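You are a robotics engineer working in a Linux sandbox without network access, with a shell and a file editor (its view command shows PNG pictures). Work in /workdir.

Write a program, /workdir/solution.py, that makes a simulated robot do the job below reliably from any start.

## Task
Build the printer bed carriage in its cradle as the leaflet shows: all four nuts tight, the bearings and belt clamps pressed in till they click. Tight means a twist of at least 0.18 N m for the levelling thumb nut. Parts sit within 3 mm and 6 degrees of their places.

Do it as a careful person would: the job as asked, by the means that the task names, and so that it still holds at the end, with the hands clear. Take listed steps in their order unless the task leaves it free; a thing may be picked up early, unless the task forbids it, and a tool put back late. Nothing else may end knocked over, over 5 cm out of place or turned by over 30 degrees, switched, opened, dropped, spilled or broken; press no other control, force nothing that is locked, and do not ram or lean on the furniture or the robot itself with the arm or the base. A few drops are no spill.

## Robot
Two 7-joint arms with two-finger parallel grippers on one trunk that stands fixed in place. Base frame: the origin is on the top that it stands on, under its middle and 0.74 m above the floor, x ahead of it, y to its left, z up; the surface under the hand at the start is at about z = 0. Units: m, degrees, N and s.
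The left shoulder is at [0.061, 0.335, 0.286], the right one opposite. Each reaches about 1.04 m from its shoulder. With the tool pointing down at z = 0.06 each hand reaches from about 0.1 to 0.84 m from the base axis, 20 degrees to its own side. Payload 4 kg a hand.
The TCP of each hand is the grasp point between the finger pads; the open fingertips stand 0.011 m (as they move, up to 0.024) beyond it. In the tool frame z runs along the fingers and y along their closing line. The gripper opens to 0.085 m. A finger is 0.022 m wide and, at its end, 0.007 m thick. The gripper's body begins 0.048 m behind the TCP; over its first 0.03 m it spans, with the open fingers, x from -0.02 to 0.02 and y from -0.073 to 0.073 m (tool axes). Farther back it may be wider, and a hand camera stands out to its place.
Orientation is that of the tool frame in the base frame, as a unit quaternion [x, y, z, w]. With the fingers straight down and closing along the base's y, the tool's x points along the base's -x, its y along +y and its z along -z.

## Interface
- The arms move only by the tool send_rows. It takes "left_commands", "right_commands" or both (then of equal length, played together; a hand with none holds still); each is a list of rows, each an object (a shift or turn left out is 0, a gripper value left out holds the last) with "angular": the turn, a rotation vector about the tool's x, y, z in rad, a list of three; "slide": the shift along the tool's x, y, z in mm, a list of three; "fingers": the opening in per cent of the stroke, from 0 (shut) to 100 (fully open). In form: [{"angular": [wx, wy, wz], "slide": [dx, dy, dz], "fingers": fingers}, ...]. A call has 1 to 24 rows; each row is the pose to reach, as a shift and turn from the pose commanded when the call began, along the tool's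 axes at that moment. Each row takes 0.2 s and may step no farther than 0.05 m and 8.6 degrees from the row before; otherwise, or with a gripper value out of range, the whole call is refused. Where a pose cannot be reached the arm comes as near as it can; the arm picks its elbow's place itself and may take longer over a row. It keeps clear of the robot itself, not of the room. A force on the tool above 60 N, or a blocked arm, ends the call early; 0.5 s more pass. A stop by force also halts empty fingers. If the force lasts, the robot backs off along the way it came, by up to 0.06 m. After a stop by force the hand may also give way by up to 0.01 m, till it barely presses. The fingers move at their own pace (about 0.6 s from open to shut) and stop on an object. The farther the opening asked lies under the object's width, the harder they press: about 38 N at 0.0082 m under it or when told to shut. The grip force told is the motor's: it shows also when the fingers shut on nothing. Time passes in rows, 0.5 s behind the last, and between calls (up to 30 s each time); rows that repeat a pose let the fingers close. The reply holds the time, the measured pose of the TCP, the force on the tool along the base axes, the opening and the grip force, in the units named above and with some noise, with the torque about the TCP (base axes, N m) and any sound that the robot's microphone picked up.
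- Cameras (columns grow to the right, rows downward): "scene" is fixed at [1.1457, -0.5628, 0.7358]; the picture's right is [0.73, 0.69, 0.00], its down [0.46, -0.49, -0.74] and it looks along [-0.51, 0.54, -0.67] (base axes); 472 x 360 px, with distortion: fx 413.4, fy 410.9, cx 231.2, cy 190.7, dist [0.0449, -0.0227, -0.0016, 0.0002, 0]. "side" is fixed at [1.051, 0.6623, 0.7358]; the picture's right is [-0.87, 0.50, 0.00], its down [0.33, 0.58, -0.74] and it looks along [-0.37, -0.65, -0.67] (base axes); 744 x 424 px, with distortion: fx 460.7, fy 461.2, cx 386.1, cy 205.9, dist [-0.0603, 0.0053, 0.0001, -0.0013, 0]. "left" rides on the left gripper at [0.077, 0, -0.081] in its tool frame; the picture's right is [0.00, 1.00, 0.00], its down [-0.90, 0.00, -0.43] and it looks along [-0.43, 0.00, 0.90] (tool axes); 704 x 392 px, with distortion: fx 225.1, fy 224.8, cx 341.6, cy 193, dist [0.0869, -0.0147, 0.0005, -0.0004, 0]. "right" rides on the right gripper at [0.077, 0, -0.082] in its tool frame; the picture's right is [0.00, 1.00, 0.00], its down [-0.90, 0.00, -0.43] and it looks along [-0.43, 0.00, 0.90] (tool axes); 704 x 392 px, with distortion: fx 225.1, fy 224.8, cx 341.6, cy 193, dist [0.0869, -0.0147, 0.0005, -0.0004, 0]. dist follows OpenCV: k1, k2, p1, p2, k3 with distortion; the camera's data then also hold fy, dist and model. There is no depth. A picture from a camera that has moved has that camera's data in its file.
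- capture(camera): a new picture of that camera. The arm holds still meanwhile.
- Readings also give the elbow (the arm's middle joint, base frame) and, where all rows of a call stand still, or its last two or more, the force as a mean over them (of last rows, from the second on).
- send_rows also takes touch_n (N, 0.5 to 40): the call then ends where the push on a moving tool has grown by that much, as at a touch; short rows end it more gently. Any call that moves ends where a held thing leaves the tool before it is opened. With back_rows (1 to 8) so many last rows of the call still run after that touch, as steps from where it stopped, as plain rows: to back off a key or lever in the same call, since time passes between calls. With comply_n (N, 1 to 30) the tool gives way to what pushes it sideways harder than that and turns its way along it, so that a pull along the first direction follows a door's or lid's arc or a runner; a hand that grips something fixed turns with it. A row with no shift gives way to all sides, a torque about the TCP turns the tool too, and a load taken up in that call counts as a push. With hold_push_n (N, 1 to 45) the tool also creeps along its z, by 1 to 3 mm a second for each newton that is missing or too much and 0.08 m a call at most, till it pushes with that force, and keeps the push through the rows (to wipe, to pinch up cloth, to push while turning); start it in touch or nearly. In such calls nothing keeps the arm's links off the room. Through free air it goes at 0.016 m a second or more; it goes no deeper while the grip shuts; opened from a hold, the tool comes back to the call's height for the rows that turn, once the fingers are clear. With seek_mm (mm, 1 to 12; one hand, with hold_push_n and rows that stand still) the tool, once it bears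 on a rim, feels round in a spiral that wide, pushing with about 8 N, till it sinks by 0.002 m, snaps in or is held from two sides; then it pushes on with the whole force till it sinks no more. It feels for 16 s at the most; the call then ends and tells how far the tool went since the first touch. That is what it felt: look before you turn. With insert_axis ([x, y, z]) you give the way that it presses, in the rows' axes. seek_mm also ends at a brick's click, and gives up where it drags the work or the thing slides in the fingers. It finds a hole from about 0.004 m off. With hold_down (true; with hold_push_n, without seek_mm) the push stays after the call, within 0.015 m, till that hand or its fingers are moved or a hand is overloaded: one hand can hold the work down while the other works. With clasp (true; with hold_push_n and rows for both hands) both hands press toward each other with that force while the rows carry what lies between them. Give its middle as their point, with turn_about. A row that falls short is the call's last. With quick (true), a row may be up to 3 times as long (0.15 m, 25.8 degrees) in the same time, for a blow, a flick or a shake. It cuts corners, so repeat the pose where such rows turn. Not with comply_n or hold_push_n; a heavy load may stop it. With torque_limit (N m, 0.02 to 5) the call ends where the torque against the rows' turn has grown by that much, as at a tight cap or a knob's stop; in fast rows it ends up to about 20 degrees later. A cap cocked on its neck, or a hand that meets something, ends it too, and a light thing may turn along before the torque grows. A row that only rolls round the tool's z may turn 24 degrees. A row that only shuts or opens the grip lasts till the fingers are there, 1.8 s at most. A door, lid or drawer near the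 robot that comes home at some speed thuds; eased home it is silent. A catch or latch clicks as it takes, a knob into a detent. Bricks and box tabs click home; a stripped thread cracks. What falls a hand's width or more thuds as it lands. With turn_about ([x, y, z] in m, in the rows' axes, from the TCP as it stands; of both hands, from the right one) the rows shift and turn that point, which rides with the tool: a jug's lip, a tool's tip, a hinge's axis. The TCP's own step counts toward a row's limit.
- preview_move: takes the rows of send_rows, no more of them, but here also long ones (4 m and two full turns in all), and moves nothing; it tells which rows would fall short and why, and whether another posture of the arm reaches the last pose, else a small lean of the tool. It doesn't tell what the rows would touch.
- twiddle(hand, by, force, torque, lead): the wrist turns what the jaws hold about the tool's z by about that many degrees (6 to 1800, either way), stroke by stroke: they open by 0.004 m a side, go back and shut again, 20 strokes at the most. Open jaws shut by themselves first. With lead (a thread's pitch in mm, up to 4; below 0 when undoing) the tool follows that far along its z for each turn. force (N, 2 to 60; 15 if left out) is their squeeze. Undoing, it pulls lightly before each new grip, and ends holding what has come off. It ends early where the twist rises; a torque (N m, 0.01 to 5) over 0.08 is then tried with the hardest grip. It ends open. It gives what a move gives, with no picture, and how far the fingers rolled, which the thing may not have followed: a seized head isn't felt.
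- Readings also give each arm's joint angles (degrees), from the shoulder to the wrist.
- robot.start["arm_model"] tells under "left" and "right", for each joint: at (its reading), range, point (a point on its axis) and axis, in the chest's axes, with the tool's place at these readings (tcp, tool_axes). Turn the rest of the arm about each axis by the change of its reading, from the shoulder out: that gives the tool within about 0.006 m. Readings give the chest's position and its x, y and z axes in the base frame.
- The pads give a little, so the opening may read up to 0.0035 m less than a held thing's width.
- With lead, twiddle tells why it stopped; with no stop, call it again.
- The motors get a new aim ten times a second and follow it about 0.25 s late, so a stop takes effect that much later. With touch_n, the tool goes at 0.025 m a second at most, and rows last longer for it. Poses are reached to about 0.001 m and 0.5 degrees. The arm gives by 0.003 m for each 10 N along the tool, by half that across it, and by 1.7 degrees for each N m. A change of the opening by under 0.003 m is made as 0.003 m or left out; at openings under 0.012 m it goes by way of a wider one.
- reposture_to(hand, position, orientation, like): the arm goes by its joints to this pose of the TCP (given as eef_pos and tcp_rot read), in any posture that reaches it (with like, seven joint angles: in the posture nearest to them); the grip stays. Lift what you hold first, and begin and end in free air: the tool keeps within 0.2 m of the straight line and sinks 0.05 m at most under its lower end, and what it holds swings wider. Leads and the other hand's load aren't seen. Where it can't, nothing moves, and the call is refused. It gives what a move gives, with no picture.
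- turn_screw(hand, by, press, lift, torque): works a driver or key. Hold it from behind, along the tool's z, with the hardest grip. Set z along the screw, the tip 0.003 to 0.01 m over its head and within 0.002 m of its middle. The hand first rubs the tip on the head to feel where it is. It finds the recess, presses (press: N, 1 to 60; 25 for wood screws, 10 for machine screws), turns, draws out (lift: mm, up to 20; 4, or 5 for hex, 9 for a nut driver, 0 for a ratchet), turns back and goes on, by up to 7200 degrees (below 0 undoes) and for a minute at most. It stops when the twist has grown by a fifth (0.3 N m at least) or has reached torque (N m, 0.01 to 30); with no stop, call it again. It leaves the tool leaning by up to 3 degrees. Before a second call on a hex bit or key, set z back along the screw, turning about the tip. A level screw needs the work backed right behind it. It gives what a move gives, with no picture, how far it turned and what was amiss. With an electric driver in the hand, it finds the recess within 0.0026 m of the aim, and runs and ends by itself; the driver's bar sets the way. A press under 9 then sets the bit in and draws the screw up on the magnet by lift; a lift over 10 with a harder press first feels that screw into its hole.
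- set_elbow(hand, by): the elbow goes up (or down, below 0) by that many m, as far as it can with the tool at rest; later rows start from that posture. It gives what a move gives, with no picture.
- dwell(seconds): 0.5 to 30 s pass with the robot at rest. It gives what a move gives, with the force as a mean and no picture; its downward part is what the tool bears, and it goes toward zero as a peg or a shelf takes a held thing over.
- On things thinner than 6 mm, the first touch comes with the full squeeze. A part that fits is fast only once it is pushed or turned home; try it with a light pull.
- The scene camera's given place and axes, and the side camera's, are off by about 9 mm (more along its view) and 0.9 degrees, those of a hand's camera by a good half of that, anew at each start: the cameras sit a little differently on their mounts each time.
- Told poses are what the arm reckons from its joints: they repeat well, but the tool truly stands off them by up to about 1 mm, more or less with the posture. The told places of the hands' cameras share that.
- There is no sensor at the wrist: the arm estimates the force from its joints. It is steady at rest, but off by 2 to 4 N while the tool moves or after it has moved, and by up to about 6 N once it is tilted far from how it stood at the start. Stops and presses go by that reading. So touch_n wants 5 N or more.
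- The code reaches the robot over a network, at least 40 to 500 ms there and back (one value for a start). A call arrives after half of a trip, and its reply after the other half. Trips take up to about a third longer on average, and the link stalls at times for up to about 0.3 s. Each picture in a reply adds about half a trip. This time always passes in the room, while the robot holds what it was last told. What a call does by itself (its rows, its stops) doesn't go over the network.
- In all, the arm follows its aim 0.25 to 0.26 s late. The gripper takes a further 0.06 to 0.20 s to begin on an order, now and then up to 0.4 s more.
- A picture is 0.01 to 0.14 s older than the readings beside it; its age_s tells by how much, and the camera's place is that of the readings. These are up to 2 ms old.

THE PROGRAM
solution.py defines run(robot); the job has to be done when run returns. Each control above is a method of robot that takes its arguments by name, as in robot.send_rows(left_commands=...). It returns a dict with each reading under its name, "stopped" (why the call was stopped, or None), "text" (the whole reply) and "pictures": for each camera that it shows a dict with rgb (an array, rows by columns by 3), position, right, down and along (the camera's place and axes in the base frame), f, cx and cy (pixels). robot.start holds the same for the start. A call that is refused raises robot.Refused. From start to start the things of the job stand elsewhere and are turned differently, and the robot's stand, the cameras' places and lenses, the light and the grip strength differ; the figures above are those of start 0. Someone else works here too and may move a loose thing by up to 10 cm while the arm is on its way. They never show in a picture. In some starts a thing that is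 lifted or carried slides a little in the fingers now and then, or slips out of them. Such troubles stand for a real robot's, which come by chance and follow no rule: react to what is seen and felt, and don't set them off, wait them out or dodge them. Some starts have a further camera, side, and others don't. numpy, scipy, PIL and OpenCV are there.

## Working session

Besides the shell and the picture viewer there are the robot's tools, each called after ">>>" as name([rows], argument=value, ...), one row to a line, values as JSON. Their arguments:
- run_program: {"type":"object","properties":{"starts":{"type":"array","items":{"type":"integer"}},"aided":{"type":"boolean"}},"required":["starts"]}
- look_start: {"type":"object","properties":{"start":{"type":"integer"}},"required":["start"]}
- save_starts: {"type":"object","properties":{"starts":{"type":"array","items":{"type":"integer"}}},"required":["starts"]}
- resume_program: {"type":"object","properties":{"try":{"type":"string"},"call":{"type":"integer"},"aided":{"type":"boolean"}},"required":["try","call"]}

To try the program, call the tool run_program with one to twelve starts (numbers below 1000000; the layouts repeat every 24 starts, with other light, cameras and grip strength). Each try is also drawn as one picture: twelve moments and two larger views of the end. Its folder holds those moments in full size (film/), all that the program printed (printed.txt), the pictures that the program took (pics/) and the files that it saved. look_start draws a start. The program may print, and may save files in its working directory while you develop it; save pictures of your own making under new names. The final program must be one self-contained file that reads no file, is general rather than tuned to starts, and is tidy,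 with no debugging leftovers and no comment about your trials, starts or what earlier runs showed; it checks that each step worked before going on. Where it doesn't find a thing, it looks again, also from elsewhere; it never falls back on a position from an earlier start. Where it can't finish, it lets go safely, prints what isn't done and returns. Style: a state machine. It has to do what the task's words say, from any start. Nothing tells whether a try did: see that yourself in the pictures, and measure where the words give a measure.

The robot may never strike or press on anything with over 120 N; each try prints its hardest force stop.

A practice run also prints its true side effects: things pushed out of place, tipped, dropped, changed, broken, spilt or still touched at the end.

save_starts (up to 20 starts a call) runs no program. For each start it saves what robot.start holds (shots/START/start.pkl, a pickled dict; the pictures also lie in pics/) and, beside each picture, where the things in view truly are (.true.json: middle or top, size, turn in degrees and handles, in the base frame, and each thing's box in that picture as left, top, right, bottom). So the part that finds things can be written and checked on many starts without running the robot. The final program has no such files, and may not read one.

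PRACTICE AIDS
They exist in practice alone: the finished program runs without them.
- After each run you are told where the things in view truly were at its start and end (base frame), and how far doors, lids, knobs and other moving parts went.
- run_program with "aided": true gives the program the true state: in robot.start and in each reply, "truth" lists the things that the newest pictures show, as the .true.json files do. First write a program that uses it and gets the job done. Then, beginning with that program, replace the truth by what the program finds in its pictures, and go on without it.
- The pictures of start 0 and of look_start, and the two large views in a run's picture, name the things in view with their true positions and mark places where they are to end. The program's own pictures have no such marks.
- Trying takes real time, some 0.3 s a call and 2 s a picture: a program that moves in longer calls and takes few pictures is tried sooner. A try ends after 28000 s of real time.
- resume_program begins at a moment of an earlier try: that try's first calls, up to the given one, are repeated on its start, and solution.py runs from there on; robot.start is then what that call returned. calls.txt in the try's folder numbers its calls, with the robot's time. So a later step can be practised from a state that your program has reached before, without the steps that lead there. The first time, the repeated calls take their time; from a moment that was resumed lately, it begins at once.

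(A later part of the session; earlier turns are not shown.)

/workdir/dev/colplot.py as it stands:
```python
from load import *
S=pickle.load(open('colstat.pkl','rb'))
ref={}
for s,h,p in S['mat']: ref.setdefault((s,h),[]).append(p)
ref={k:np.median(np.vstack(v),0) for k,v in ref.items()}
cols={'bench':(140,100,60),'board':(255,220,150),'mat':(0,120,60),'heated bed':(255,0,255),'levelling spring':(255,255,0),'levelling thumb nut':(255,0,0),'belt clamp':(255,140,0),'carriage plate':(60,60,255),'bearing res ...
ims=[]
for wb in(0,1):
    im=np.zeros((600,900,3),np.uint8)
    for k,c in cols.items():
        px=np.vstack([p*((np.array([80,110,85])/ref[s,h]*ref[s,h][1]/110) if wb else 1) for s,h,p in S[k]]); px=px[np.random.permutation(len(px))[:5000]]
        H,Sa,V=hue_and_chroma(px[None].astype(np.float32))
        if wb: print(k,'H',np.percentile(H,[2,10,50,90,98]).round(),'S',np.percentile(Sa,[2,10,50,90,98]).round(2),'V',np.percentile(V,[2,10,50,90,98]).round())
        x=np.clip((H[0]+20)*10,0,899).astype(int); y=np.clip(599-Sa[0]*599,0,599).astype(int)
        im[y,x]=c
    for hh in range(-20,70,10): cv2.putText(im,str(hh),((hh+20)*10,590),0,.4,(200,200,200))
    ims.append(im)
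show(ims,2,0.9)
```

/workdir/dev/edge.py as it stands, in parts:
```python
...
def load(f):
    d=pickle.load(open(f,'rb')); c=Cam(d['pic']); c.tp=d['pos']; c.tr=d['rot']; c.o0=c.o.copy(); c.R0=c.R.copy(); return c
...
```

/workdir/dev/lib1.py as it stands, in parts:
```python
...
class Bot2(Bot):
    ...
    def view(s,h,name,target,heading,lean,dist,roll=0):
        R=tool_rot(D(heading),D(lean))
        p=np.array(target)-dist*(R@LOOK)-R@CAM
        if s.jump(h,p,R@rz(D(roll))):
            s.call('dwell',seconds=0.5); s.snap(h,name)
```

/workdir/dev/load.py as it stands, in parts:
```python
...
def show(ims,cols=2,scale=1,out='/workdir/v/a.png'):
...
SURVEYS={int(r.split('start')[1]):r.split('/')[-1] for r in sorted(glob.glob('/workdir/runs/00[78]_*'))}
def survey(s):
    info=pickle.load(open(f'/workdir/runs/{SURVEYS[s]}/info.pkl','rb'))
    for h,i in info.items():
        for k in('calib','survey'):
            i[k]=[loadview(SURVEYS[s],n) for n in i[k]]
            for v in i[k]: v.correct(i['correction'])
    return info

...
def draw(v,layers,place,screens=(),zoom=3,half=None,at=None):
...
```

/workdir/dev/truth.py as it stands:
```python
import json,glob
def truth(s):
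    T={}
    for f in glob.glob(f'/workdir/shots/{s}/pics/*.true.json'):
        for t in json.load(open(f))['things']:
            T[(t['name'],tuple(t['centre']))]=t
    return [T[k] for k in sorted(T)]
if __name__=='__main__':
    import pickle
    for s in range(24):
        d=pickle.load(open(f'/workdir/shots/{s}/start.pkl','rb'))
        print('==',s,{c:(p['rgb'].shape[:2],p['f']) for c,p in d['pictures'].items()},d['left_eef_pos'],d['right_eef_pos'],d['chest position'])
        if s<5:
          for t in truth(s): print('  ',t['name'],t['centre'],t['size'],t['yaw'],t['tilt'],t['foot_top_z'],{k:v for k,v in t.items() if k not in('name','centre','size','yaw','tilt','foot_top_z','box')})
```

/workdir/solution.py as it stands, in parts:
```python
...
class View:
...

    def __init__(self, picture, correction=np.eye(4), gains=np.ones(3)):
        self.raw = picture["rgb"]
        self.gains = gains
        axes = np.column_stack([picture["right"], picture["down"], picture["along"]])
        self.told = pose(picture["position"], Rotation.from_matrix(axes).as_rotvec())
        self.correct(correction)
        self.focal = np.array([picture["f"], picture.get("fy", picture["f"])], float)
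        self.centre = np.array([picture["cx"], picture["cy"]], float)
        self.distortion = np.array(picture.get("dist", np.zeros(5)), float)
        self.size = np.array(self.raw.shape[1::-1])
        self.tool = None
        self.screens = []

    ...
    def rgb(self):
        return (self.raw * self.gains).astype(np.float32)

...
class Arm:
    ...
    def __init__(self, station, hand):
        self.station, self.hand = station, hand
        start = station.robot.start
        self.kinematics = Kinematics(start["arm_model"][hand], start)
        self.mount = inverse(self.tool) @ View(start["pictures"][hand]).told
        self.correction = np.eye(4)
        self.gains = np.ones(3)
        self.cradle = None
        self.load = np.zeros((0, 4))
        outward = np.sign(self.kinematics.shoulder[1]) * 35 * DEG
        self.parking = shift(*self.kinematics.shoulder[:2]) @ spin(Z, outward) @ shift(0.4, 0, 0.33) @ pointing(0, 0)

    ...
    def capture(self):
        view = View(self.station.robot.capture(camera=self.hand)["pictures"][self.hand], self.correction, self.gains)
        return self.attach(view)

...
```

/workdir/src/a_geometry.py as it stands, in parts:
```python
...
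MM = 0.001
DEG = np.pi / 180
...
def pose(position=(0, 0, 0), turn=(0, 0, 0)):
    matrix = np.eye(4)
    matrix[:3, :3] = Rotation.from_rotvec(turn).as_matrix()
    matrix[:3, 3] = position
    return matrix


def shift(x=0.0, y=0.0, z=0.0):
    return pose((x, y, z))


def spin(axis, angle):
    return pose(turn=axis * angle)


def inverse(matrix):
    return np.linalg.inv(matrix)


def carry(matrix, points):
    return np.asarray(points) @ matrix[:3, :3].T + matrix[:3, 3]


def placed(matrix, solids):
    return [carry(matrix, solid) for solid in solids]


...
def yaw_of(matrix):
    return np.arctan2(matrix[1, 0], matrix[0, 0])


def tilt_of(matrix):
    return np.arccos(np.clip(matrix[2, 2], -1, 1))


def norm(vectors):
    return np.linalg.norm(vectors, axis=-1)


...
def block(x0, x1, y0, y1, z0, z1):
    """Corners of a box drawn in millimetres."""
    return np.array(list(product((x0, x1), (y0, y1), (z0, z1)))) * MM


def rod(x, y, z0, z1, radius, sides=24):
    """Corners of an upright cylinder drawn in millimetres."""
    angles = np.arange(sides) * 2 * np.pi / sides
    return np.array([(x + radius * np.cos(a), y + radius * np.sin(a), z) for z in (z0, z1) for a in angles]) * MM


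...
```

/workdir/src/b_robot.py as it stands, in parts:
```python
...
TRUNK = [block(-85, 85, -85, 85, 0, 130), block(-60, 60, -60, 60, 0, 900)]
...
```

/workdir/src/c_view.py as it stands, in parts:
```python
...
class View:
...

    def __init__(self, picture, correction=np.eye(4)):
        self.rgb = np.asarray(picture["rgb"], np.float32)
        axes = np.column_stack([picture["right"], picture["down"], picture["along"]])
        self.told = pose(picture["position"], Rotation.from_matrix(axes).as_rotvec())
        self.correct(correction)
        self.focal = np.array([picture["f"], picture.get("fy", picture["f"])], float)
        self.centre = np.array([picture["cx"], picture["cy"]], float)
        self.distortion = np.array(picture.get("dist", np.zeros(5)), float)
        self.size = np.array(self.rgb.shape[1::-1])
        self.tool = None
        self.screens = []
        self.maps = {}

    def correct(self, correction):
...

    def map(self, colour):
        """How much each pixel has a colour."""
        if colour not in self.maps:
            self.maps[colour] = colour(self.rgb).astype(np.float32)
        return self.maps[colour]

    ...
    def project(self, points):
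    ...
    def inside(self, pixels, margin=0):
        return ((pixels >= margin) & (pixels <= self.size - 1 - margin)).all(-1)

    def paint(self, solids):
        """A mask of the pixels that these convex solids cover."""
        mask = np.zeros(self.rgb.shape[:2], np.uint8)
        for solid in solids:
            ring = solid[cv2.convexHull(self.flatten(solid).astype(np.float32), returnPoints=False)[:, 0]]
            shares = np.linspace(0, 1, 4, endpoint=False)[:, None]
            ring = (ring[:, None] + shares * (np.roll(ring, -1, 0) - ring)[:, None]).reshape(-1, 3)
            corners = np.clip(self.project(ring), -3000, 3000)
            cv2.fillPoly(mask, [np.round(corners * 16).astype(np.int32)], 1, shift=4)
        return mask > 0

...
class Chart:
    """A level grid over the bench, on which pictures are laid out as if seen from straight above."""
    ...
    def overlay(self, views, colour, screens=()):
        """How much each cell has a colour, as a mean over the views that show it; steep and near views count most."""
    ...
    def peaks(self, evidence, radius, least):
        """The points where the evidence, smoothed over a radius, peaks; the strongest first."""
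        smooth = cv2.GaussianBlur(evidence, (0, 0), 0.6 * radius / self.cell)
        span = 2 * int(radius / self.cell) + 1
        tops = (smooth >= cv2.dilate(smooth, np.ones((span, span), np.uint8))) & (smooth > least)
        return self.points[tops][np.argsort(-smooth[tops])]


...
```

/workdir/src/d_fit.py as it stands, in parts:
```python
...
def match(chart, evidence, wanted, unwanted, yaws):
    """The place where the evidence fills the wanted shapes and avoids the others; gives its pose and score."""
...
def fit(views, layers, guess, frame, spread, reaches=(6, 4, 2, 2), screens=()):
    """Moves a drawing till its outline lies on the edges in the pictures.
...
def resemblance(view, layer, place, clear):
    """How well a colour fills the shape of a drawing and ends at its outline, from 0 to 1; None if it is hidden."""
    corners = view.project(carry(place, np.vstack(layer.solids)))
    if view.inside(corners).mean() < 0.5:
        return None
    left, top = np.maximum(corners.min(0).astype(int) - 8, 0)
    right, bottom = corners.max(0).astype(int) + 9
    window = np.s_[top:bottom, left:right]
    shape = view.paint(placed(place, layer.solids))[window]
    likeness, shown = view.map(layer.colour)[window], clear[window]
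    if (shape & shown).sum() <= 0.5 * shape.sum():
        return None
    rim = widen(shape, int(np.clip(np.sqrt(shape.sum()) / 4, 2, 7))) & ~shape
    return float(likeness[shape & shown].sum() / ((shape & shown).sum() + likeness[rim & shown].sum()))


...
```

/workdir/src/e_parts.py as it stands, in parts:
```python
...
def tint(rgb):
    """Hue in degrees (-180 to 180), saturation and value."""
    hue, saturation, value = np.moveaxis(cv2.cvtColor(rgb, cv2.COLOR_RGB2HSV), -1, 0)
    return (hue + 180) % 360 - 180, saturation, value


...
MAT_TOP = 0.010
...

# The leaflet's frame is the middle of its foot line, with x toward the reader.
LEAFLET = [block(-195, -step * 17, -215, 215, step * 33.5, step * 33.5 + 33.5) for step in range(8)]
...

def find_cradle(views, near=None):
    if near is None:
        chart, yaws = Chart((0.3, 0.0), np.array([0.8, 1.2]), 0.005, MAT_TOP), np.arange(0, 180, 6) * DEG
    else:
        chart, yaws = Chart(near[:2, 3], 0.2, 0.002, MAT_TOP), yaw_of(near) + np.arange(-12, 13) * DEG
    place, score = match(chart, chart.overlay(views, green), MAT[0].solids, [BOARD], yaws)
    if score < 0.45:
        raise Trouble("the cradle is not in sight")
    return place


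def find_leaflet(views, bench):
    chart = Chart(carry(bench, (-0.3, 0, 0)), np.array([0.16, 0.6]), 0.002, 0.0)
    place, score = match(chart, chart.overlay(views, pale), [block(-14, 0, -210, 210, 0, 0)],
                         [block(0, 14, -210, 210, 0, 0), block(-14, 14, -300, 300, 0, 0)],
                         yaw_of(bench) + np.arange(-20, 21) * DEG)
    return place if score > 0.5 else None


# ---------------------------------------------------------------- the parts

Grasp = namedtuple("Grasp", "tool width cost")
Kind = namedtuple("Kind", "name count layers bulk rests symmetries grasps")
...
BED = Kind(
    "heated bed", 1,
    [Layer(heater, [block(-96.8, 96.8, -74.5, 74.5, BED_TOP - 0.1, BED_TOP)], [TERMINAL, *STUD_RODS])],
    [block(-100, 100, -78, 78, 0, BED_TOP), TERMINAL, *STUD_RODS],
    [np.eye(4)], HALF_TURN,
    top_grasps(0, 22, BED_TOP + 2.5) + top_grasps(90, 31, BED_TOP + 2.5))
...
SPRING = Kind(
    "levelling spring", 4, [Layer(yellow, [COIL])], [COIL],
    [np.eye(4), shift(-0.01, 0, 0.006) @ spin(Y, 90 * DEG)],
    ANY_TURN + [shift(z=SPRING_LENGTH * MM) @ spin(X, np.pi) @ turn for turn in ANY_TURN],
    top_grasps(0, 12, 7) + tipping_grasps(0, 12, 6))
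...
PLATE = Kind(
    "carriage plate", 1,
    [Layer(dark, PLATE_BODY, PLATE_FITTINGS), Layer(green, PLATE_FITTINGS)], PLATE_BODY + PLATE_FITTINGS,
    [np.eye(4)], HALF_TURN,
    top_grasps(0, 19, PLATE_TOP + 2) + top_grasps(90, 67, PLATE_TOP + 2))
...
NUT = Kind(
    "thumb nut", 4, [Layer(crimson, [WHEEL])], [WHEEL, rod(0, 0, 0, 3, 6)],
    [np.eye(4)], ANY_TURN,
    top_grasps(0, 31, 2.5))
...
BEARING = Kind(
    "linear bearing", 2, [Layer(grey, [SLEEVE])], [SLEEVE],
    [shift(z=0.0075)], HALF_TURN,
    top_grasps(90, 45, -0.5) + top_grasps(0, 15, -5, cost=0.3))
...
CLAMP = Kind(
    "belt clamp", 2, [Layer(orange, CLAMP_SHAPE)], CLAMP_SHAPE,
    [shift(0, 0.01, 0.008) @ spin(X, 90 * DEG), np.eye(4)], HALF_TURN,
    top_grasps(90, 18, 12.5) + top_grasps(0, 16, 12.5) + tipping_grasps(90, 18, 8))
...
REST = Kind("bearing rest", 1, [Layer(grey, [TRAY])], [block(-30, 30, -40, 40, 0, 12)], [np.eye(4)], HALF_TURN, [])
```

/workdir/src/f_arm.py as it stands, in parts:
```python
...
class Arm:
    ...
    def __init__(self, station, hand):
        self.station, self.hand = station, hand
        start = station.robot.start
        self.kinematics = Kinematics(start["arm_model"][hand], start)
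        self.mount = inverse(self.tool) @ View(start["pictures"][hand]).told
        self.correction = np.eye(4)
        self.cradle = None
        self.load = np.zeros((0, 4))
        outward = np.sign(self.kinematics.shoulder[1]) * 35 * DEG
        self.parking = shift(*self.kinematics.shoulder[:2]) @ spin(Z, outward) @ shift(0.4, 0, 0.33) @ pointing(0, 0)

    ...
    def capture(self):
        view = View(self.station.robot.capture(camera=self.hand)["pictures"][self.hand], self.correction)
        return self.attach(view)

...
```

View /workdir/v/a.png

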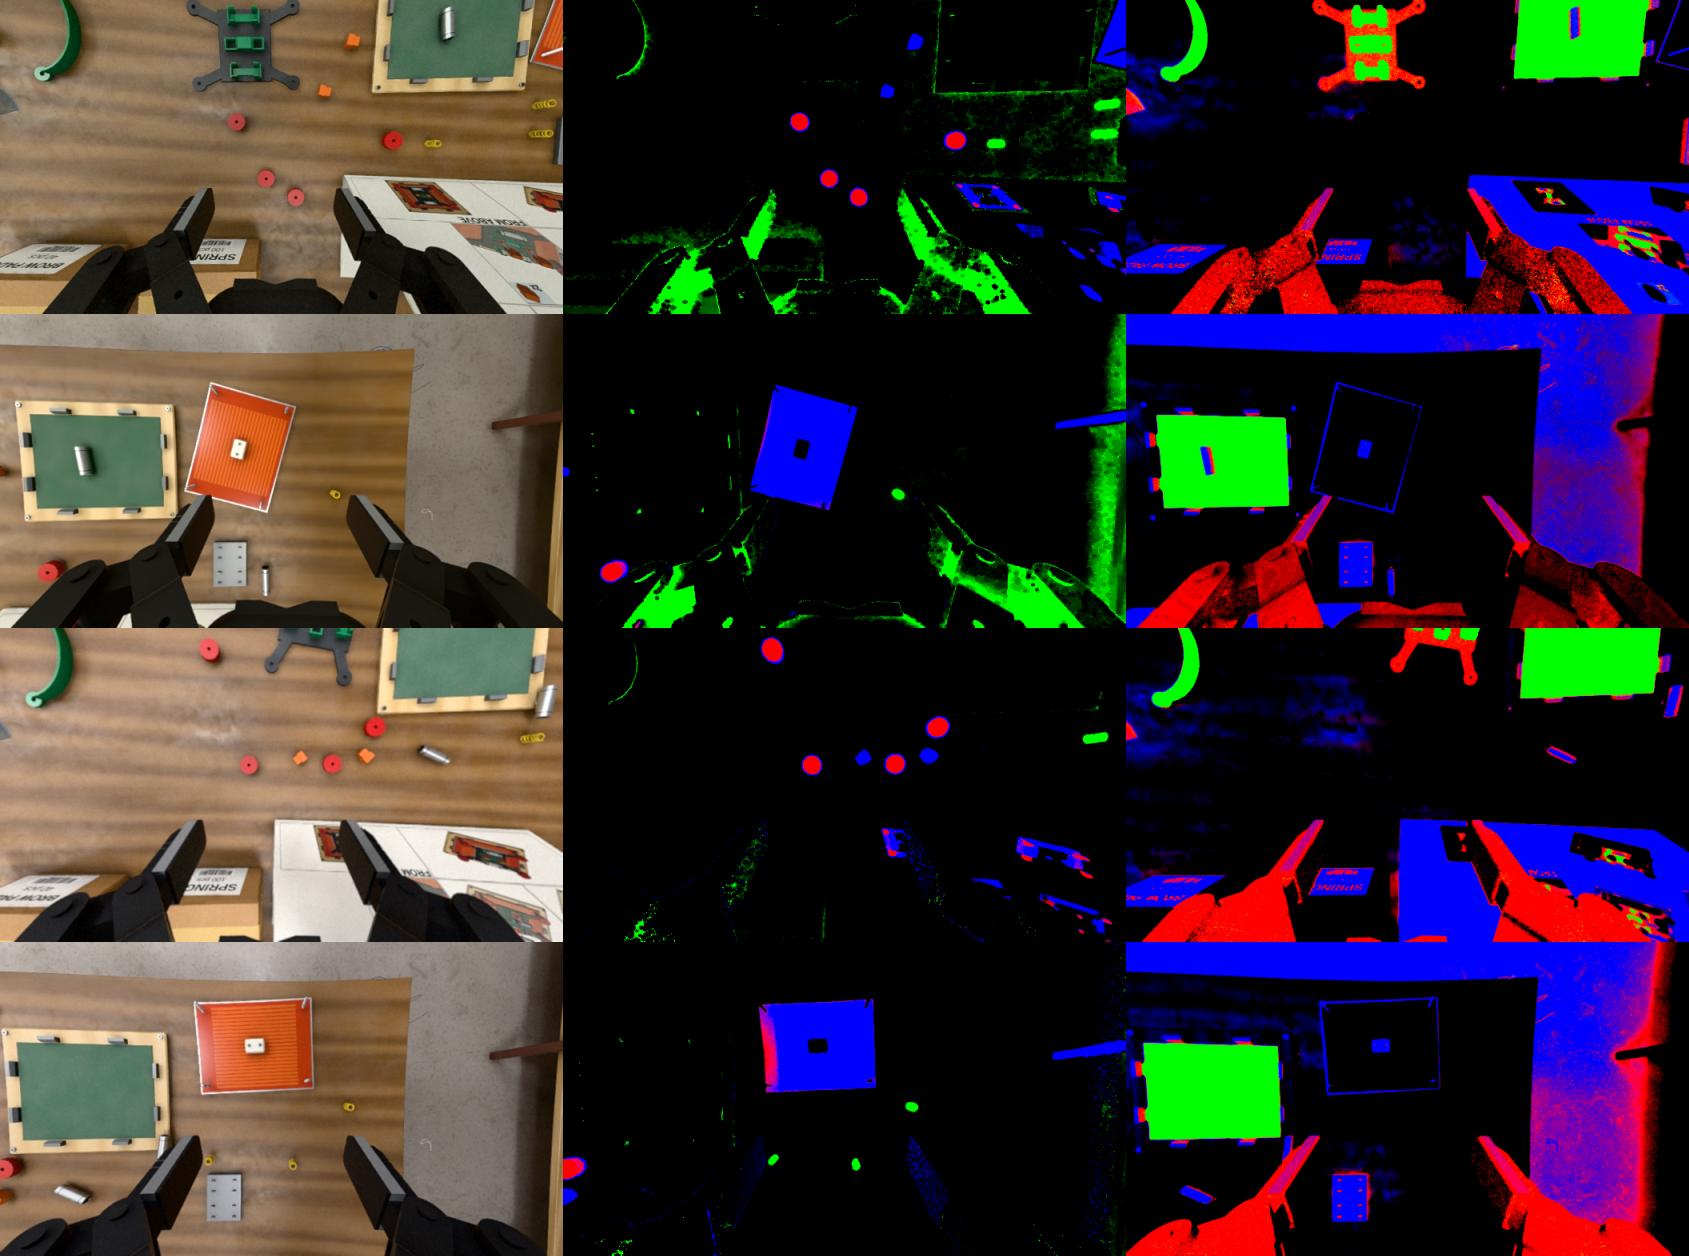

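```bash
cd /workdir/dev && sed -i 's/hue_and_chroma/tint/' colplot.py && python3 - <<'E'
from load import *
S=pickle.load(open('colstat.pkl','rb'))
def med(k):
    r={}
    for s,h,p in S[k]: r.setdefault((s,h),[]).append(p)
    return {k:np.vstack(v) for k,v in r.items()}
M={k:med(k) for k in S}
keys=sorted(M['mat'])
lg=lambda k,key:(lambda m:np.log(m/m[1]))(np.median(M[k][key],0))
for k in('mat','bench','board'): print(k,np.exp(np.mean([lg(k,q) for q in keys],0)),np.std([lg(k,q) for q in keys],0))
for name,ws in dict(none={},mat={'mat':1},bench={'bench':1},both={'mat':.5,'bench':.5},board={'board':1},all={'mat':1/3,'bench':1/3,'board':1/3}).items():
    g={q:np.exp(sum(w*(np.mean([lg(k,z) for z in keys],0)-lg(k,q)) for k,w in ws.items())+np.zeros(3)) for q in keys}
    o=[]
    for k,f in (('bench',lambda H,Sa,p:np.percentile(H[Sa>.55],90)),('levelling spring',lambda H,Sa,p:np.median(H)),('belt clamp',lambda H,Sa,p:np.median(H-15*Sa)),('bench',lambda H,Sa,p:np.percentile((H-15*Sa)[Sa>.3],5)),('bearing rest',lambda H,Sa,p:np.median((p[:,0]-p[:,2])/(p[:,0]+15))*100),('bearing rest',lambda H,Sa,p:np.median((p[:,1]-p[:,0])/(p[:,1]+20))*100)):
        v=[]
        for q in keys:
            if q in M[k]:
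                p=M[k][q]*g[q]; H,Sa,V=tint(p[None].astype(np.float32)); v.append(f(H[0],Sa[0],p))
        o.append('%s %.1f..%.1f sd%.1f'%(k[-6:],min(v),max(v),np.std(v)))
    print(name,o)
E
```

```text
mat [0.729 1.    0.787] [0.054 0.    0.043]
bench [1.334 1.    0.678] [0.032 0.    0.056]
board [1.182 1.    0.726] [0.025 0.    0.04 ]
none ['bench 29.7..42.8 sd2.6', 'spring 35.2..48.6 sd3.1', ' clamp 7.6..11.2 sd1.0', 'bench 0.5..23.7 sd6.8', 'g rest -11.5..9.4 sd5.4', 'g rest -6.7..4.6 sd2.9']
mat ['bench 29.5..35.5 sd1.6', 'spring 34.7..48.1 sd3.3', ' clamp 8.1..11.6 sd1.1', 'bench 1.1..24.9 sd7.0', 'g rest -2.4..5.8 sd2.0', 'g rest -4.1..4.0 sd2.4']
bench ['bench 31.1..34.5 sd1.0', 'spring 35.0..47.9 sd3.0', ' clamp 8.4..10.9 sd0.6', 'bench 0.9..21.2 sd6.3', 'g rest -5.6..12.0 sd4.4', 'g rest -3.7..4.1 sd1.9']
both ['bench 30.5..34.4 sd0.8', 'spring 35.1..46.4 sd2.9', ' clamp 8.6..10.9 sd0.7', 'bench 1.1..23.0 sd6.5', 'g rest -2.2..6.4 sd2.2', 'g rest -1.7..2.4 sd1.1']
board ['bench 31.4..34.3 sd0.8', 'spring 35.7..46.4 sd2.7', ' clamp 8.8..11.1 sd0.7', 'bench 0.6..21.5 sd6.5', 'g rest -3.4..7.1 sd2.9', 'g rest -2.8..2.5 sd1.2']
all ['bench 31.2..33.8 sd0.6', 'spring 35.3..46.0 sd2.8', ' clamp 8.7..10.9 sd0.6', 'bench 0.9..22.3 sd6.5', 'g rest -1.7..6.6 sd2.1', 'g rest -1.1..1.2 sd0.8']
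```

```bash
cd /workdir && python3 - <<'E'
p='/workdir/src/c_view.py'; s=open(p).read()
s=s.replace('''    def __init__(self, picture, correction=np.eye(4)):
        self.rgb = np.asarray(picture["rgb"], np.float32)
''','''    def __init__(self, picture, correction=np.eye(4), gains=np.ones(3)):
        self.rgb = picture["rgb"]
        self.balance(gains)
''')
s=s.replace('''        self.screens = []
        self.maps = {}
''','''        self.screens = []
''')
s=s.replace('''    def map(self, colour):''','''    def balance(self, gains):
        self.rgb = (self.rgb * gains).astype(np.float32)
        self.maps = {}

    def map(self, colour):''')
s=s.replace('''        """The points where the evidence, smoothed over a radius, peaks; the strongest first."""
        smooth = cv2.GaussianBlur(evidence, (0, 0), 0.6 * radius / self.cell)
        span = 2 * int(radius / self.cell) + 1
        tops = (smooth >= cv2.dilate(smooth, np.ones((span, span), np.uint8))) & (smooth > least)
        return self.points[tops][np.argsort(-smooth[tops])]
''','''        """The middles of the spots of about this radius; the strongest first."""
        spots = np.subtract(*(cv2.GaussianBlur(evidence, (0, 0), share * radius / self.cell) for share in (0.6, 1.6)))
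        span = 2 * int(radius / self.cell) + 1
        tops = (spots >= cv2.dilate(spots, np.ones((span, span), np.uint8))) & (spots > least)
        return self.points[tops][np.argsort(-spots[tops])]
''')
open(p,'w').write(s)
p='/workdir/src/f_arm.py'; s=open(p).read()
s=s.replace("        self.cradle = None\n","        self.gains = np.ones(3)\n        self.cradle = None\n").replace(", self.correction)",", self.correction, self.gains)")
open(p,'w').write(s)
p='/workdir/src/e_parts.py'; s=open(p).read()
a=s.index('\n\ndef find_cradle'); b=s.index('\n\n# ---------------------------------------------------------------- the parts')
finders=s[a:b]; s=s[:a]+s[b:]
s=s.replace('''# The leaflet's frame''','''# Patches of the mat, of its board and of the bench, with their colours under neutral light.
SWATCHES = [([block(-95, 95, -72, 72, 9.9, 10)], (0.73, 1, 0.79)),
            ([block(-30, 30, side * 84, side * 94, 9.9, 10) for side in (1, -1)], (1.18, 1, 0.73)),
            ([block(-400, 400, side * 115, side * 170, 0, 0.1) for side in (1, -1)], (1.33, 1, 0.68))]

# The leaflet's frame''')
open(p,'w').write(s)
open('/workdir/src/ee_find.py','w').write('''# ---------------------------------------------------------------- finding things

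# How far a pose may be off, in millimetres and degrees along and about level axes.
ON_THE_BENCH = np.array([4, 4, 0.01, 0.01, 0.01, 8])
PERCHED = np.array([4, 4, 4, 8, 8, 8])


class Part:
    def __init__(self, kind, place):
        self.kind, self.pose = kind, place
        self.perched = False
        self.fitted = False

    @property
    def middle(self):
        return carry(self.pose, middle_of(self.kind.bulk))

    @property
    def solids(self):
        return placed(self.pose, self.kind.bulk)


def middle_of(solids):
    corners = np.vstack(solids)
    return (corners.min(0) + corners.max(0)) / 2


def colour_gains(views, cradle):
    """The gains that take a camera's colour cast out of its pictures."""
    casts = []
    for solids, neutral in SWATCHES:
        seen = np.median(np.vstack([view.rgb[view.paint(placed(cradle, solids)) & view.clear()] for view in views]), 0)
        casts.append(np.log(seen / seen[1] / neutral))
    return np.exp(-np.mean(casts, 0))
'''+finders+'''

def work_chart(bench, cell, height):
    return Chart(carry(bench, (-0.07, 0.01, 0)), np.array([0.3, 0.63]), cell, height)


def best_views(views, point, count):
    """The nearest views that have a point well inside the picture."""
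    showing = [view for view in views if view.inside(view.project(point), 12)]
    return sorted(showing, key=lambda view: norm(view.eye - point))[:count]


def find_flat(kind, views, chart, screens):
    """The pose of a large flat part, or None."""
    layer = kind.layers[0]
    reach = np.abs(np.vstack(layer.solids)).max(0) / MM + 12
    guess, score = match(chart, chart.overlay(views, layer.colour, screens), layer.solids,
                         [block(-reach[0], reach[0], -reach[1], reach[1], 0, 0)], np.arange(0, 180, 3) * DEG)
    if score < 0.35:
        return None
    found = fit(best_views(views, guess[:3, 3], 3), kind.layers, guess, guess, ON_THE_BENCH, screens=screens)
    return found.pose if found.support > 0.5 else None


def find_small(kind, views, chart, screens, floor):
    """The poses of the small parts of a kind, the likeliest first. `floor` tells the height of what lies at a point."""
    layer, middle = kind.layers[0], middle_of(kind.bulk)
    radius = 0.4 * np.ptp(np.vstack(kind.bulk), axis=0).mean()
    clear = {view: view.clear(screens) for view in views}

    def likeness(place, near):
        scores = [resemblance(view, layer, place, clear[view]) for view in near]
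        return np.mean([score for score in scores if score is not None] or [0.0])

    found = []
    for point in chart.peaks(chart.overlay(views, layer.colour, screens), radius, 0.12)[:24]:
        near = best_views([view for view in views if view.shows(point, clear[view])], point, 3)
        if not near:
            continue
        guesses = []
        for rest, yaw in product(kind.rests, np.arange(0, 360, 15) * DEG):
            turned = spin(Z, yaw) @ rest
            centre = carry(turned, middle)
            slide = (floor(point) + centre[2] - point[2]) / (near[0].eye[2] - point[2]) * (near[0].eye - point)
            guesses.append(shift(*(point + slide - centre)[:2], floor(point)) @ turned)
        guesses.sort(key=lambda guess: -likeness(guess, near[:2]))
        if likeness(guesses[0], near[:2]) > 0.3:
            fits = [fit(near, kind.layers, guess, pose(carry(guess, middle)), ON_THE_BENCH, (4, 3, 2), screens).pose
                    for guess in guesses[:4]]
            found.append(max(((likeness(place, near), place) for place in fits), key=lambda pair: pair[0]))
    return [(score, place) for score, place in sorted(found, key=lambda pair: -pair[0]) if score > 0.4]
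''')
p='/workdir/src/c_view.py'; s=open(p).read()
s=s.replace('''    def paint(self, solids):''','''    def shows(self, point, mask):
        pixel = self.project(point)
        return bool(self.inside(pixel) and mask[int(pixel[1]), int(pixel[0])])

    def paint(self, solids):''')
open(p,'w').write(s)
E
cd dev && cat > t_find.py <<'E'
from load import *
NAME={'heated bed':BED,'levelling spring':SPRING,'levelling thumb nut':NUT,'belt clamp':CLAMP,'carriage plate':PLATE,'bearing rest':REST,'linear bearing':BEARING}
for s in (map(int,sys.argv[1:]) if sys.argv[1:] else SURVEYS):
    info=survey(s); views=[]; t0=time.time()
    for h,i in info.items():
        g=colour_gains(i['calib'],i['cradle'])
        for v in i['calib']+i['survey']: v.balance(g)
        views+=i['survey']+i['calib'][1:4:2]
    C=i['cradle']; bench=C@spin(Z,-90*DEG); T=truth(s)
    l=find_leaflet(views,bench)
    lt=[t for t in T if t['name']=='leaflet'][0]; a=np.radians(lt['yaw']-90); f=np.array(lt['centre'][:2])+0.0965*np.array([np.cos(a),np.sin(a)])
    o=['leaf',None if l is None else (*np.round((l[:2,3]-f)*1e3).astype(int).tolist(),round((yaw_of(l)-a)/DEG))]
    screens=placed(l,LEAFLET)+[rod(60,y,0,300,48) for y in(330,-330)]+TRUNK
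    def err(kind,P):
        c=carry(P,middle_of(kind.bulk)); ts=[t for t in T if NAME.get(t['name']) is kind]
        if not ts: return '?'
        t=min(ts,key=lambda t:norm(c[:2]-t['centre'][:2])); per=360 if kind is CLAMP else 180
        return '%.0f'%(norm(c[:2]-t['centre'][:2])*1e3)+('/%d°'%round((yaw_of(P)/DEG-t['yaw']+per/2)%per-per/2) if kind not in(NUT,SPRING) else '')+('T' if abs(tilt_of(P)-(np.pi/2 if kind is CLAMP else 0))>.5 else '')
    flats=[]
    for kind in(BED,PLATE,REST):
        P=find_flat(kind,views,work_chart(bench,0.003,0.004),screens+(flats if kind is REST else []))
        o+=[kind.name[-5:],None if P is None else err(kind,P)]
        if P is not None: flats+=placed(P,kind.bulk)
    floor=lambda p: MAT_TOP*(np.abs(carry(inverse(C),p))[:2]<(0.122,0.1)).all()
    for kind in(SPRING,NUT,BEARING,CLAMP):
        F=find_small(kind,views,work_chart(bench,0.002,0.011),screens,floor)
        o+=['|',kind.name[-6:]]+['%s(%.2f)'%(err(kind,P),sc) for sc,P in F]
    print(s,*o,'%.0fs'%(time.time()-t0),flush=True)
E
python3 t_find.py
```

```text
0 leaf (-5, 0, 1) d bed 2/0° plate 3/-1°  rest 7/1° | spring 2(0.81) 2(0.80) 4(0.75) 5(0.66) | mb nut 2(0.90) 1(0.86) 4(0.85) 1(0.82) | earing 2/1°(0.69) 4/12°(0.61) 11/0°(0.59) 466/5°(0.58) 470/-1°(0.56) 443/-70°(0.55) 437/9°(0.55) 429/-56°(0.54) 388/-77°(0.51) 417/18°(0.50) 279/-27°(0.49) 537/44°(0.49) 466/27°(0.48) 353/48°(0.48) 505/-80°(0.41) 407/46°(0.40) |  clamp 1/-158°(0.75) 5/115°(0.73) 192/9°(0.56) 262/16°(0.54) 202/-176°(0.54) 224/-176°(0.54) 342/-88°(0.53) 313/8°(0.53) 361/-80°(0.51) 180/172°(0.51) 299/-143°(0.50) 281/-78°(0.49) 343/-111°(0.49) 371/10°T(0.48) 265/-37°(0.48) 333/113°(0.48) 385/-142°(0.45) 389/178°(0.45) 8s
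7 leaf (-3, 2, 0) d bed 2/-1° plate 3/0°  rest None | spring 3(0.81) 3(0.80) 0(0.69) 4(0.68) | mb nut 1(0.83) 2(0.83) 1(0.79) 1(0.77) | earing 440/-55°(0.64) 291/-5°(0.64) 364/-31°(0.61) 7/-2°(0.60) 671/44°(0.59) 451/-14°(0.58) 616/-14°(0.56) 316/-5°(0.55) 362/-34°(0.55) 417/-5°(0.54) 9/-9°(0.53) 322/-56°(0.52) 390/-14°(0.51) 293/-49°(0.49) 188/32°(0.46) 407/80°(0.40) |  clamp 3/103°(0.76) 3/99°(0.76) 359/-93°(0.55) 477/177°(0.52) 340/19°(0.52) 324/37°(0.51) 291/-92°(0.50) 379/0°T(0.50) 388/163°T(0.50) 314/17°(0.50) 410/-90°(0.49) 291/-25°(0.49) 443/-92°(0.49) 352/93°(0.49) 432/-87°(0.48) 458/-90°(0.48) 399/86°(0.46) 486/169°(0.42) 7s
1 leaf (-6, 0, -1) d bed 2/-1° plate 1/-1°  rest 7/-1° | spring 3(0.85) 0(0.84) 2(0.80) 3(0.79) | mb nut 2(0.85) 2(0.84) 2(0.83) 1(0.83) | earing 344/-52°(0.65) 244/-80°(0.64) 311/-33°(0.63) 330/-60°(0.61) 8/0°(0.61) 425/-74°(0.59) 295/-29°(0.58) 275/-66°(0.56) 398/-59°(0.51) 198/19°(0.51) 263/55°(0.51) 399/-24°(0.51) 360/-56°(0.50) 9/4°(0.48) 158/-72°(0.47) 18/11°(0.42) 33/15°(0.41) |  clamp 1/-1°(0.90) 1/-5°(0.88) 405/-38°(0.56) 303/-130°T(0.56) 383/-34°(0.55) 265/-128°(0.55) 421/78°(0.54) 276/145°(0.54) 401/-173°(0.54) 407/-175°(0.53) 385/-45°(0.53) 423/-33°(0.52) 310/-129°T(0.51) 469/48°(0.51) 373/153°(0.51) 271/-128°(0.51) 324/-40°T(0.49) 352/-6°(0.48) 444/50°(0.45) 473/84°(0.40) 8s
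10 leaf (-4, 3, 0) d bed 0/-1° plate 2/0°  rest None | spring 2(0.82) 3(0.80) 2(0.79) 1(0.67) | mb nut 2(0.79) 2(0.79) 2(0.77) 2(0.76) | earing 10/1°(0.64) 1/-1°(0.61) 293/59°(0.58) 365/68°(0.58) 417/20°(0.55) 309/21°(0.55) 252/23°(0.53) 305/68°(0.53) 339/-40°(0.52) 10/5°(0.52) 212/11°(0.51) 333/30°(0.50) 84/-33°(0.49) 105/-75°(0.49) 376/44°(0.45) 287/-50°(0.43) |  clamp 2/3°(0.83) 2/4°(0.81) 6/93°T(0.71) 412/-112°(0.56) 421/-119°(0.55) 444/-119°(0.53) 494/-20°(0.53) 494/-42°(0.53) 504/167°(0.52) 483/-20°(0.51) 381/-17°(0.51) 380/-22°(0.50) 405/122°T(0.50) 438/-77°(0.49) 502/158°(0.49) 507/156°(0.48) 501/-30°(0.46) 379/113°(0.46) 500/158°(0.46) 8s
12 leaf (-5, 2, 1) d bed 1/0° plate 2/1°  rest None | spring 1(0.89) 1(0.84) 5T(0.75) 6T(0.63) | mb nut 2(0.76) 5(0.74) 2(0.71) 7(0.70) | earing 8/1°(0.63) 3/5°(0.61) 457/13°(0.61) 391/-14°(0.60) 10/7°(0.59) 383/-6°(0.57) 300/-39°(0.55) 290/78°(0.55) 348/-19°(0.54) 430/6°(0.54) 472/-41°(0.53) 336/-9°(0.51) 175/-9°(0.49) 316/16°(0.48) 345/69°(0.48) 440/-38°(0.48) |  clamp 5/10°T(0.77) 2/-109°(0.75) 456/154°(0.56) 431/154°(0.56) 516/-117°(0.55) 403/154°(0.55) 370/150°(0.54) 341/61°(0.52) 529/109°T(0.52) 371/70°T(0.52) 518/-92°(0.51) 403/64°T(0.51) 464/65°T(0.50) 482/66°T(0.50) 439/66°T(0.50) 520/-134°(0.49) 498/-27°(0.49) 510/156°(0.48) 341/140°(0.48) 525/-27°T(0.45) 423/63°T(0.45) 8s
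15 leaf (-7, 0, 1) d bed 1/0° plate 2/1°  rest None | spring 1(0.82) 2(0.80) 1(0.78) 3(0.74) | mb nut 1(0.88) 2(0.88) 2(0.84) 3(0.84) | earing 233/43°(0.65) 290/66°(0.65) 315/16°(0.63) 220/44°(0.63) 2/9°(0.63) 136/5°(0.60) 183/64°(0.56) 262/60°(0.55) 286/13°(0.55) 175/-45°(0.52) 188/-16°(0.51) 225/-38°(0.51) 261/45°(0.50) 201/66°(0.49) 117/37°(0.49) 256/-40°(0.45) |  clamp 1/0°(0.89) 2/1°(0.88) 3/175°(0.81) 503/-157°(0.58) 454/-159°T(0.54) 493/-143°(0.53) 359/-179°(0.51) 416/-157°T(0.50) 394/49°(0.50) 451/-165°(0.50) 452/-35°(0.49) 471/87°(0.49) 562/-8°(0.49) 493/86°(0.49) 521/72°(0.47) 527/109°(0.46) 520/33°(0.46) 564/-54°(0.45) 545/-154°(0.45) 457/74°(0.42) 8s
19 leaf (-6, 1, 0) d bed 1/0° plate 1/1°  rest None | spring 4(0.78) 1(0.74) 2(0.72) 4(0.57) | mb nut 2(0.86) 2(0.84) 3(0.83) 3(0.80) | earing 314/80°(0.62) 10/-7°(0.62) 315/84°(0.59) 257/25°(0.58) 233/-47°(0.58) 297/23°(0.57) 8/1°(0.57) 317/-65°(0.55) 200/-48°(0.53) 296/8°(0.52) 354/28°(0.50) 230/-84°(0.48) 317/-73°(0.47) 275/-78°(0.47) 338/-71°(0.42) 398/-51°(0.42) |  clamp 2/12°(0.84) 1/5°(0.75) 437/132°T(0.56) 464/39°(0.53) 499/142°T(0.53) 479/144°T(0.52) 485/41°(0.52) 514/41°(0.51) 413/71°(0.51) 573/-130°(0.49) 539/37°(0.49) 442/135°(0.48) 372/72°(0.48) 559/15°(0.48) 542/-59°(0.45) 564/-151°(0.43) 533/143°T(0.42) 582/-118°(0.41) 8s
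21 leaf (-4, -1, 0) d bed 2/-1° plate 2/0°  rest None | spring 1(0.81) 5T(0.78) 4(0.69) 6(0.62) | mb nut 1(0.82) 1(0.82) 1(0.78) 1(0.76) | earing 199/-19°(0.68) 4/-2°(0.67) 160/40°(0.59) 190/37°(0.56) 218/-76°(0.55) 203/-78°(0.55) 254/11°(0.55) 239/10°(0.53) 171/3°(0.52) 344/34°(0.52) 11/-11°(0.51) 147/-15°(0.48) 220/26°(0.48) 198/79°(0.47) 305/32°(0.44) 315/-1°(0.43) 284/-24°(0.41) |  clamp 1/2°(0.86) 5/101°T(0.85) 647/113°(0.59) 802/-66°(0.55) 756/-157°(0.55) 664/115°(0.53) 637/-79°(0.53) 774/-67°T(0.53) 689/-68°T(0.53) 702/-170°(0.53) 823/23°(0.53) 821/24°(0.52) 791/-164°(0.51) 809/87°(0.50) 733/32°(0.49) 676/105°(0.48) 810/69°(0.47) 711/-128°T(0.47) 805/7°(0.46) 819/70°(0.46) 823/24°(0.44) 7s
22 leaf (-7, -3, 1) d bed 2/0° plate 1/1°  rest None | spring 1(0.85) 1(0.84) 6T(0.70) 4T(0.54) | mb nut 1(0.87) 4(0.79) 4(0.77) 4(0.72) | earing 60/83°(0.74) 581/79°(0.63) 531/59°(0.61) 518/44°(0.60) 429/19°(0.60) 615/28°(0.58) 460/27°(0.55) 496/51°(0.55) 8/5°(0.53) 504/59°(0.52) 481/24°(0.48) 551/73°(0.48) 16/-7°(0.48) 467/68°(0.46) 154/74°(0.46) 576/15°(0.41) |  clamp 4/-2°(0.77) 4/127°T(0.61) 265/-39°T(0.54) 327/145°(0.54) 186/143°(0.52) 233/-37°T(0.52) 378/-128°(0.51) 200/6°(0.51) 336/145°(0.50) 286/-40°(0.49) 323/-34°(0.48) 335/-36°(0.48) 353/146°(0.48) 175/3°(0.44) 310/140°(0.44) 358/-136°(0.43) 8s
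5 leaf (-4, 2, 0) d bed 2/0° plate 1/0°  rest 6/0° | spring 2(0.90) 2(0.79) 1(0.79) 2(0.75) | mb nut 1(0.88) 2(0.88) 1(0.88) 0(0.84) | earing 261/-71°(0.66) 8/-2°(0.62) 336/85°(0.61) 9/3°(0.61) 262/56°(0.59) 372/-8°(0.58) 335/86°(0.57) 417/55°(0.56) 424/-70°(0.55) 296/-85°(0.53) 295/81°(0.52) 8/14°(0.51) 381/80°(0.50) 240/-36°(0.48) 10/-16°(0.47) 136/-2°(0.44) |  clamp 1/175°(0.82) 1/-90°T(0.81) 462/-81°T(0.59) 478/9°(0.56) 452/-84°(0.55) 399/-169°(0.54) 311/-177°T(0.54) 373/-168°(0.54) 381/-173°(0.53) 390/-166°(0.53) 426/-167°T(0.53) 394/14°(0.52) 332/-85°T(0.52) 436/11°(0.52) 416/11°(0.52) 373/103°(0.51) 441/-84°(0.51) 309/-99°T(0.49) 491/12°(0.46) 8s
6 leaf (-8, -1, 1) d bed 2/0° plate 2/1°  rest 8/1° | spring 3(0.91) 1(0.86) 2(0.81) 3(0.76) | mb nut 4(0.85) 2(0.82) 1(0.79) 4(0.76) | earing 7/2°(0.64) 9/-6°(0.64) 2/6°(0.61) 227/34°(0.60) 318/4°(0.60) 336/8°(0.59) 12/8°(0.58) 263/28°(0.57) 424/27°(0.55) 290/-14°(0.53) 379/-24°(0.53) 277/30°(0.52) 385/19°(0.50) 359/8°(0.49) 312/-9°(0.48) 346/-10°(0.43) |  clamp 1/-1°(0.84) 4/10°(0.81) 585/171°(0.55) 581/175°(0.55) 596/-97°(0.54) 586/-7°T(0.52) 416/83°(0.52) 513/175°(0.50) 512/175°(0.50) 549/168°(0.49) 448/50°(0.49) 484/-10°(0.49) 592/169°(0.48) 605/-94°(0.45) 414/84°(0.43) 8s
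9 leaf (-5, 1, 1) d bed 2/1° plate 2/-1°  rest None | spring 0(0.85) 1(0.84) 2(0.82) 0(0.82) | mb nut 1(0.91) 2(0.87) 2(0.85) 2(0.82) | earing 318/-28°(0.61) 277/-35°(0.59) 308/-4°(0.58) 11/8°(0.56) 256/52°(0.55) 197/63°(0.53) 201/-53°(0.53) 11/0°(0.52) 304/61°(0.52) 395/-50°(0.51) 319/-3°(0.51) 231/-23°(0.50) 288/-19°(0.50) 8/-4°(0.50) 323/-31°(0.49) 361/-69°(0.49) |  clamp 1/1°(0.84) 3/158°(0.78) 438/137°(0.57) 438/138°(0.56) 567/42°T(0.56) 450/152°T(0.53) 457/132°(0.52) 441/138°(0.52) 535/49°(0.52) 441/49°T(0.51) 452/33°(0.50) 519/43°(0.49) 534/35°(0.49) 570/147°(0.46) 571/45°T(0.46) 567/-79°(0.46) 503/-152°T(0.46) 572/105°T(0.45) 572/-129°(0.44) 459/-96°(0.43) 9s
```

```bash
cd /workdir && python3 - <<'E'
p='/workdir/src/d_fit.py'; s=open(p).read()
s=s.replace("    return float(likeness[shape & shown].sum() / ((shape & shown).sum() + likeness[rim & shown].sum()))","    return float(likeness[shape & shown].mean() - likeness[rim & shown].sum() / max((rim & shown).sum(), 1))")
open(p,'w').write(s)
E
cd dev && python3 - <<'E'
from load import *
ims=[]
for s in (9,22,6):
    info=survey(s); views=[]
    for h,i in info.items():
        g=colour_gains(i['calib'],i['cradle'])
        for v in i['calib']+i['survey']: v.balance(g)
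        views+=i['survey']+i['calib'][1:4:2]
    for t in truth(s):
        if t['name'] in('linear bearing',):
            P=shift(*t['centre'])@spin(Z,t['yaw']*DEG)
            for v in best_views(views,P[:3,3],3):
                ims.append(draw(v,BEARING.layers,P,zoom=3,half=40))
                r=v.raw; v.raw=(np.dstack([v.map(grey)]*3)*255).astype(np.uint8); ims.append(draw(v,BEARING.layers,P,zoom=3,half=40)); v.raw=r
show(ims,6,1)
E
```

```text
(no output)
```

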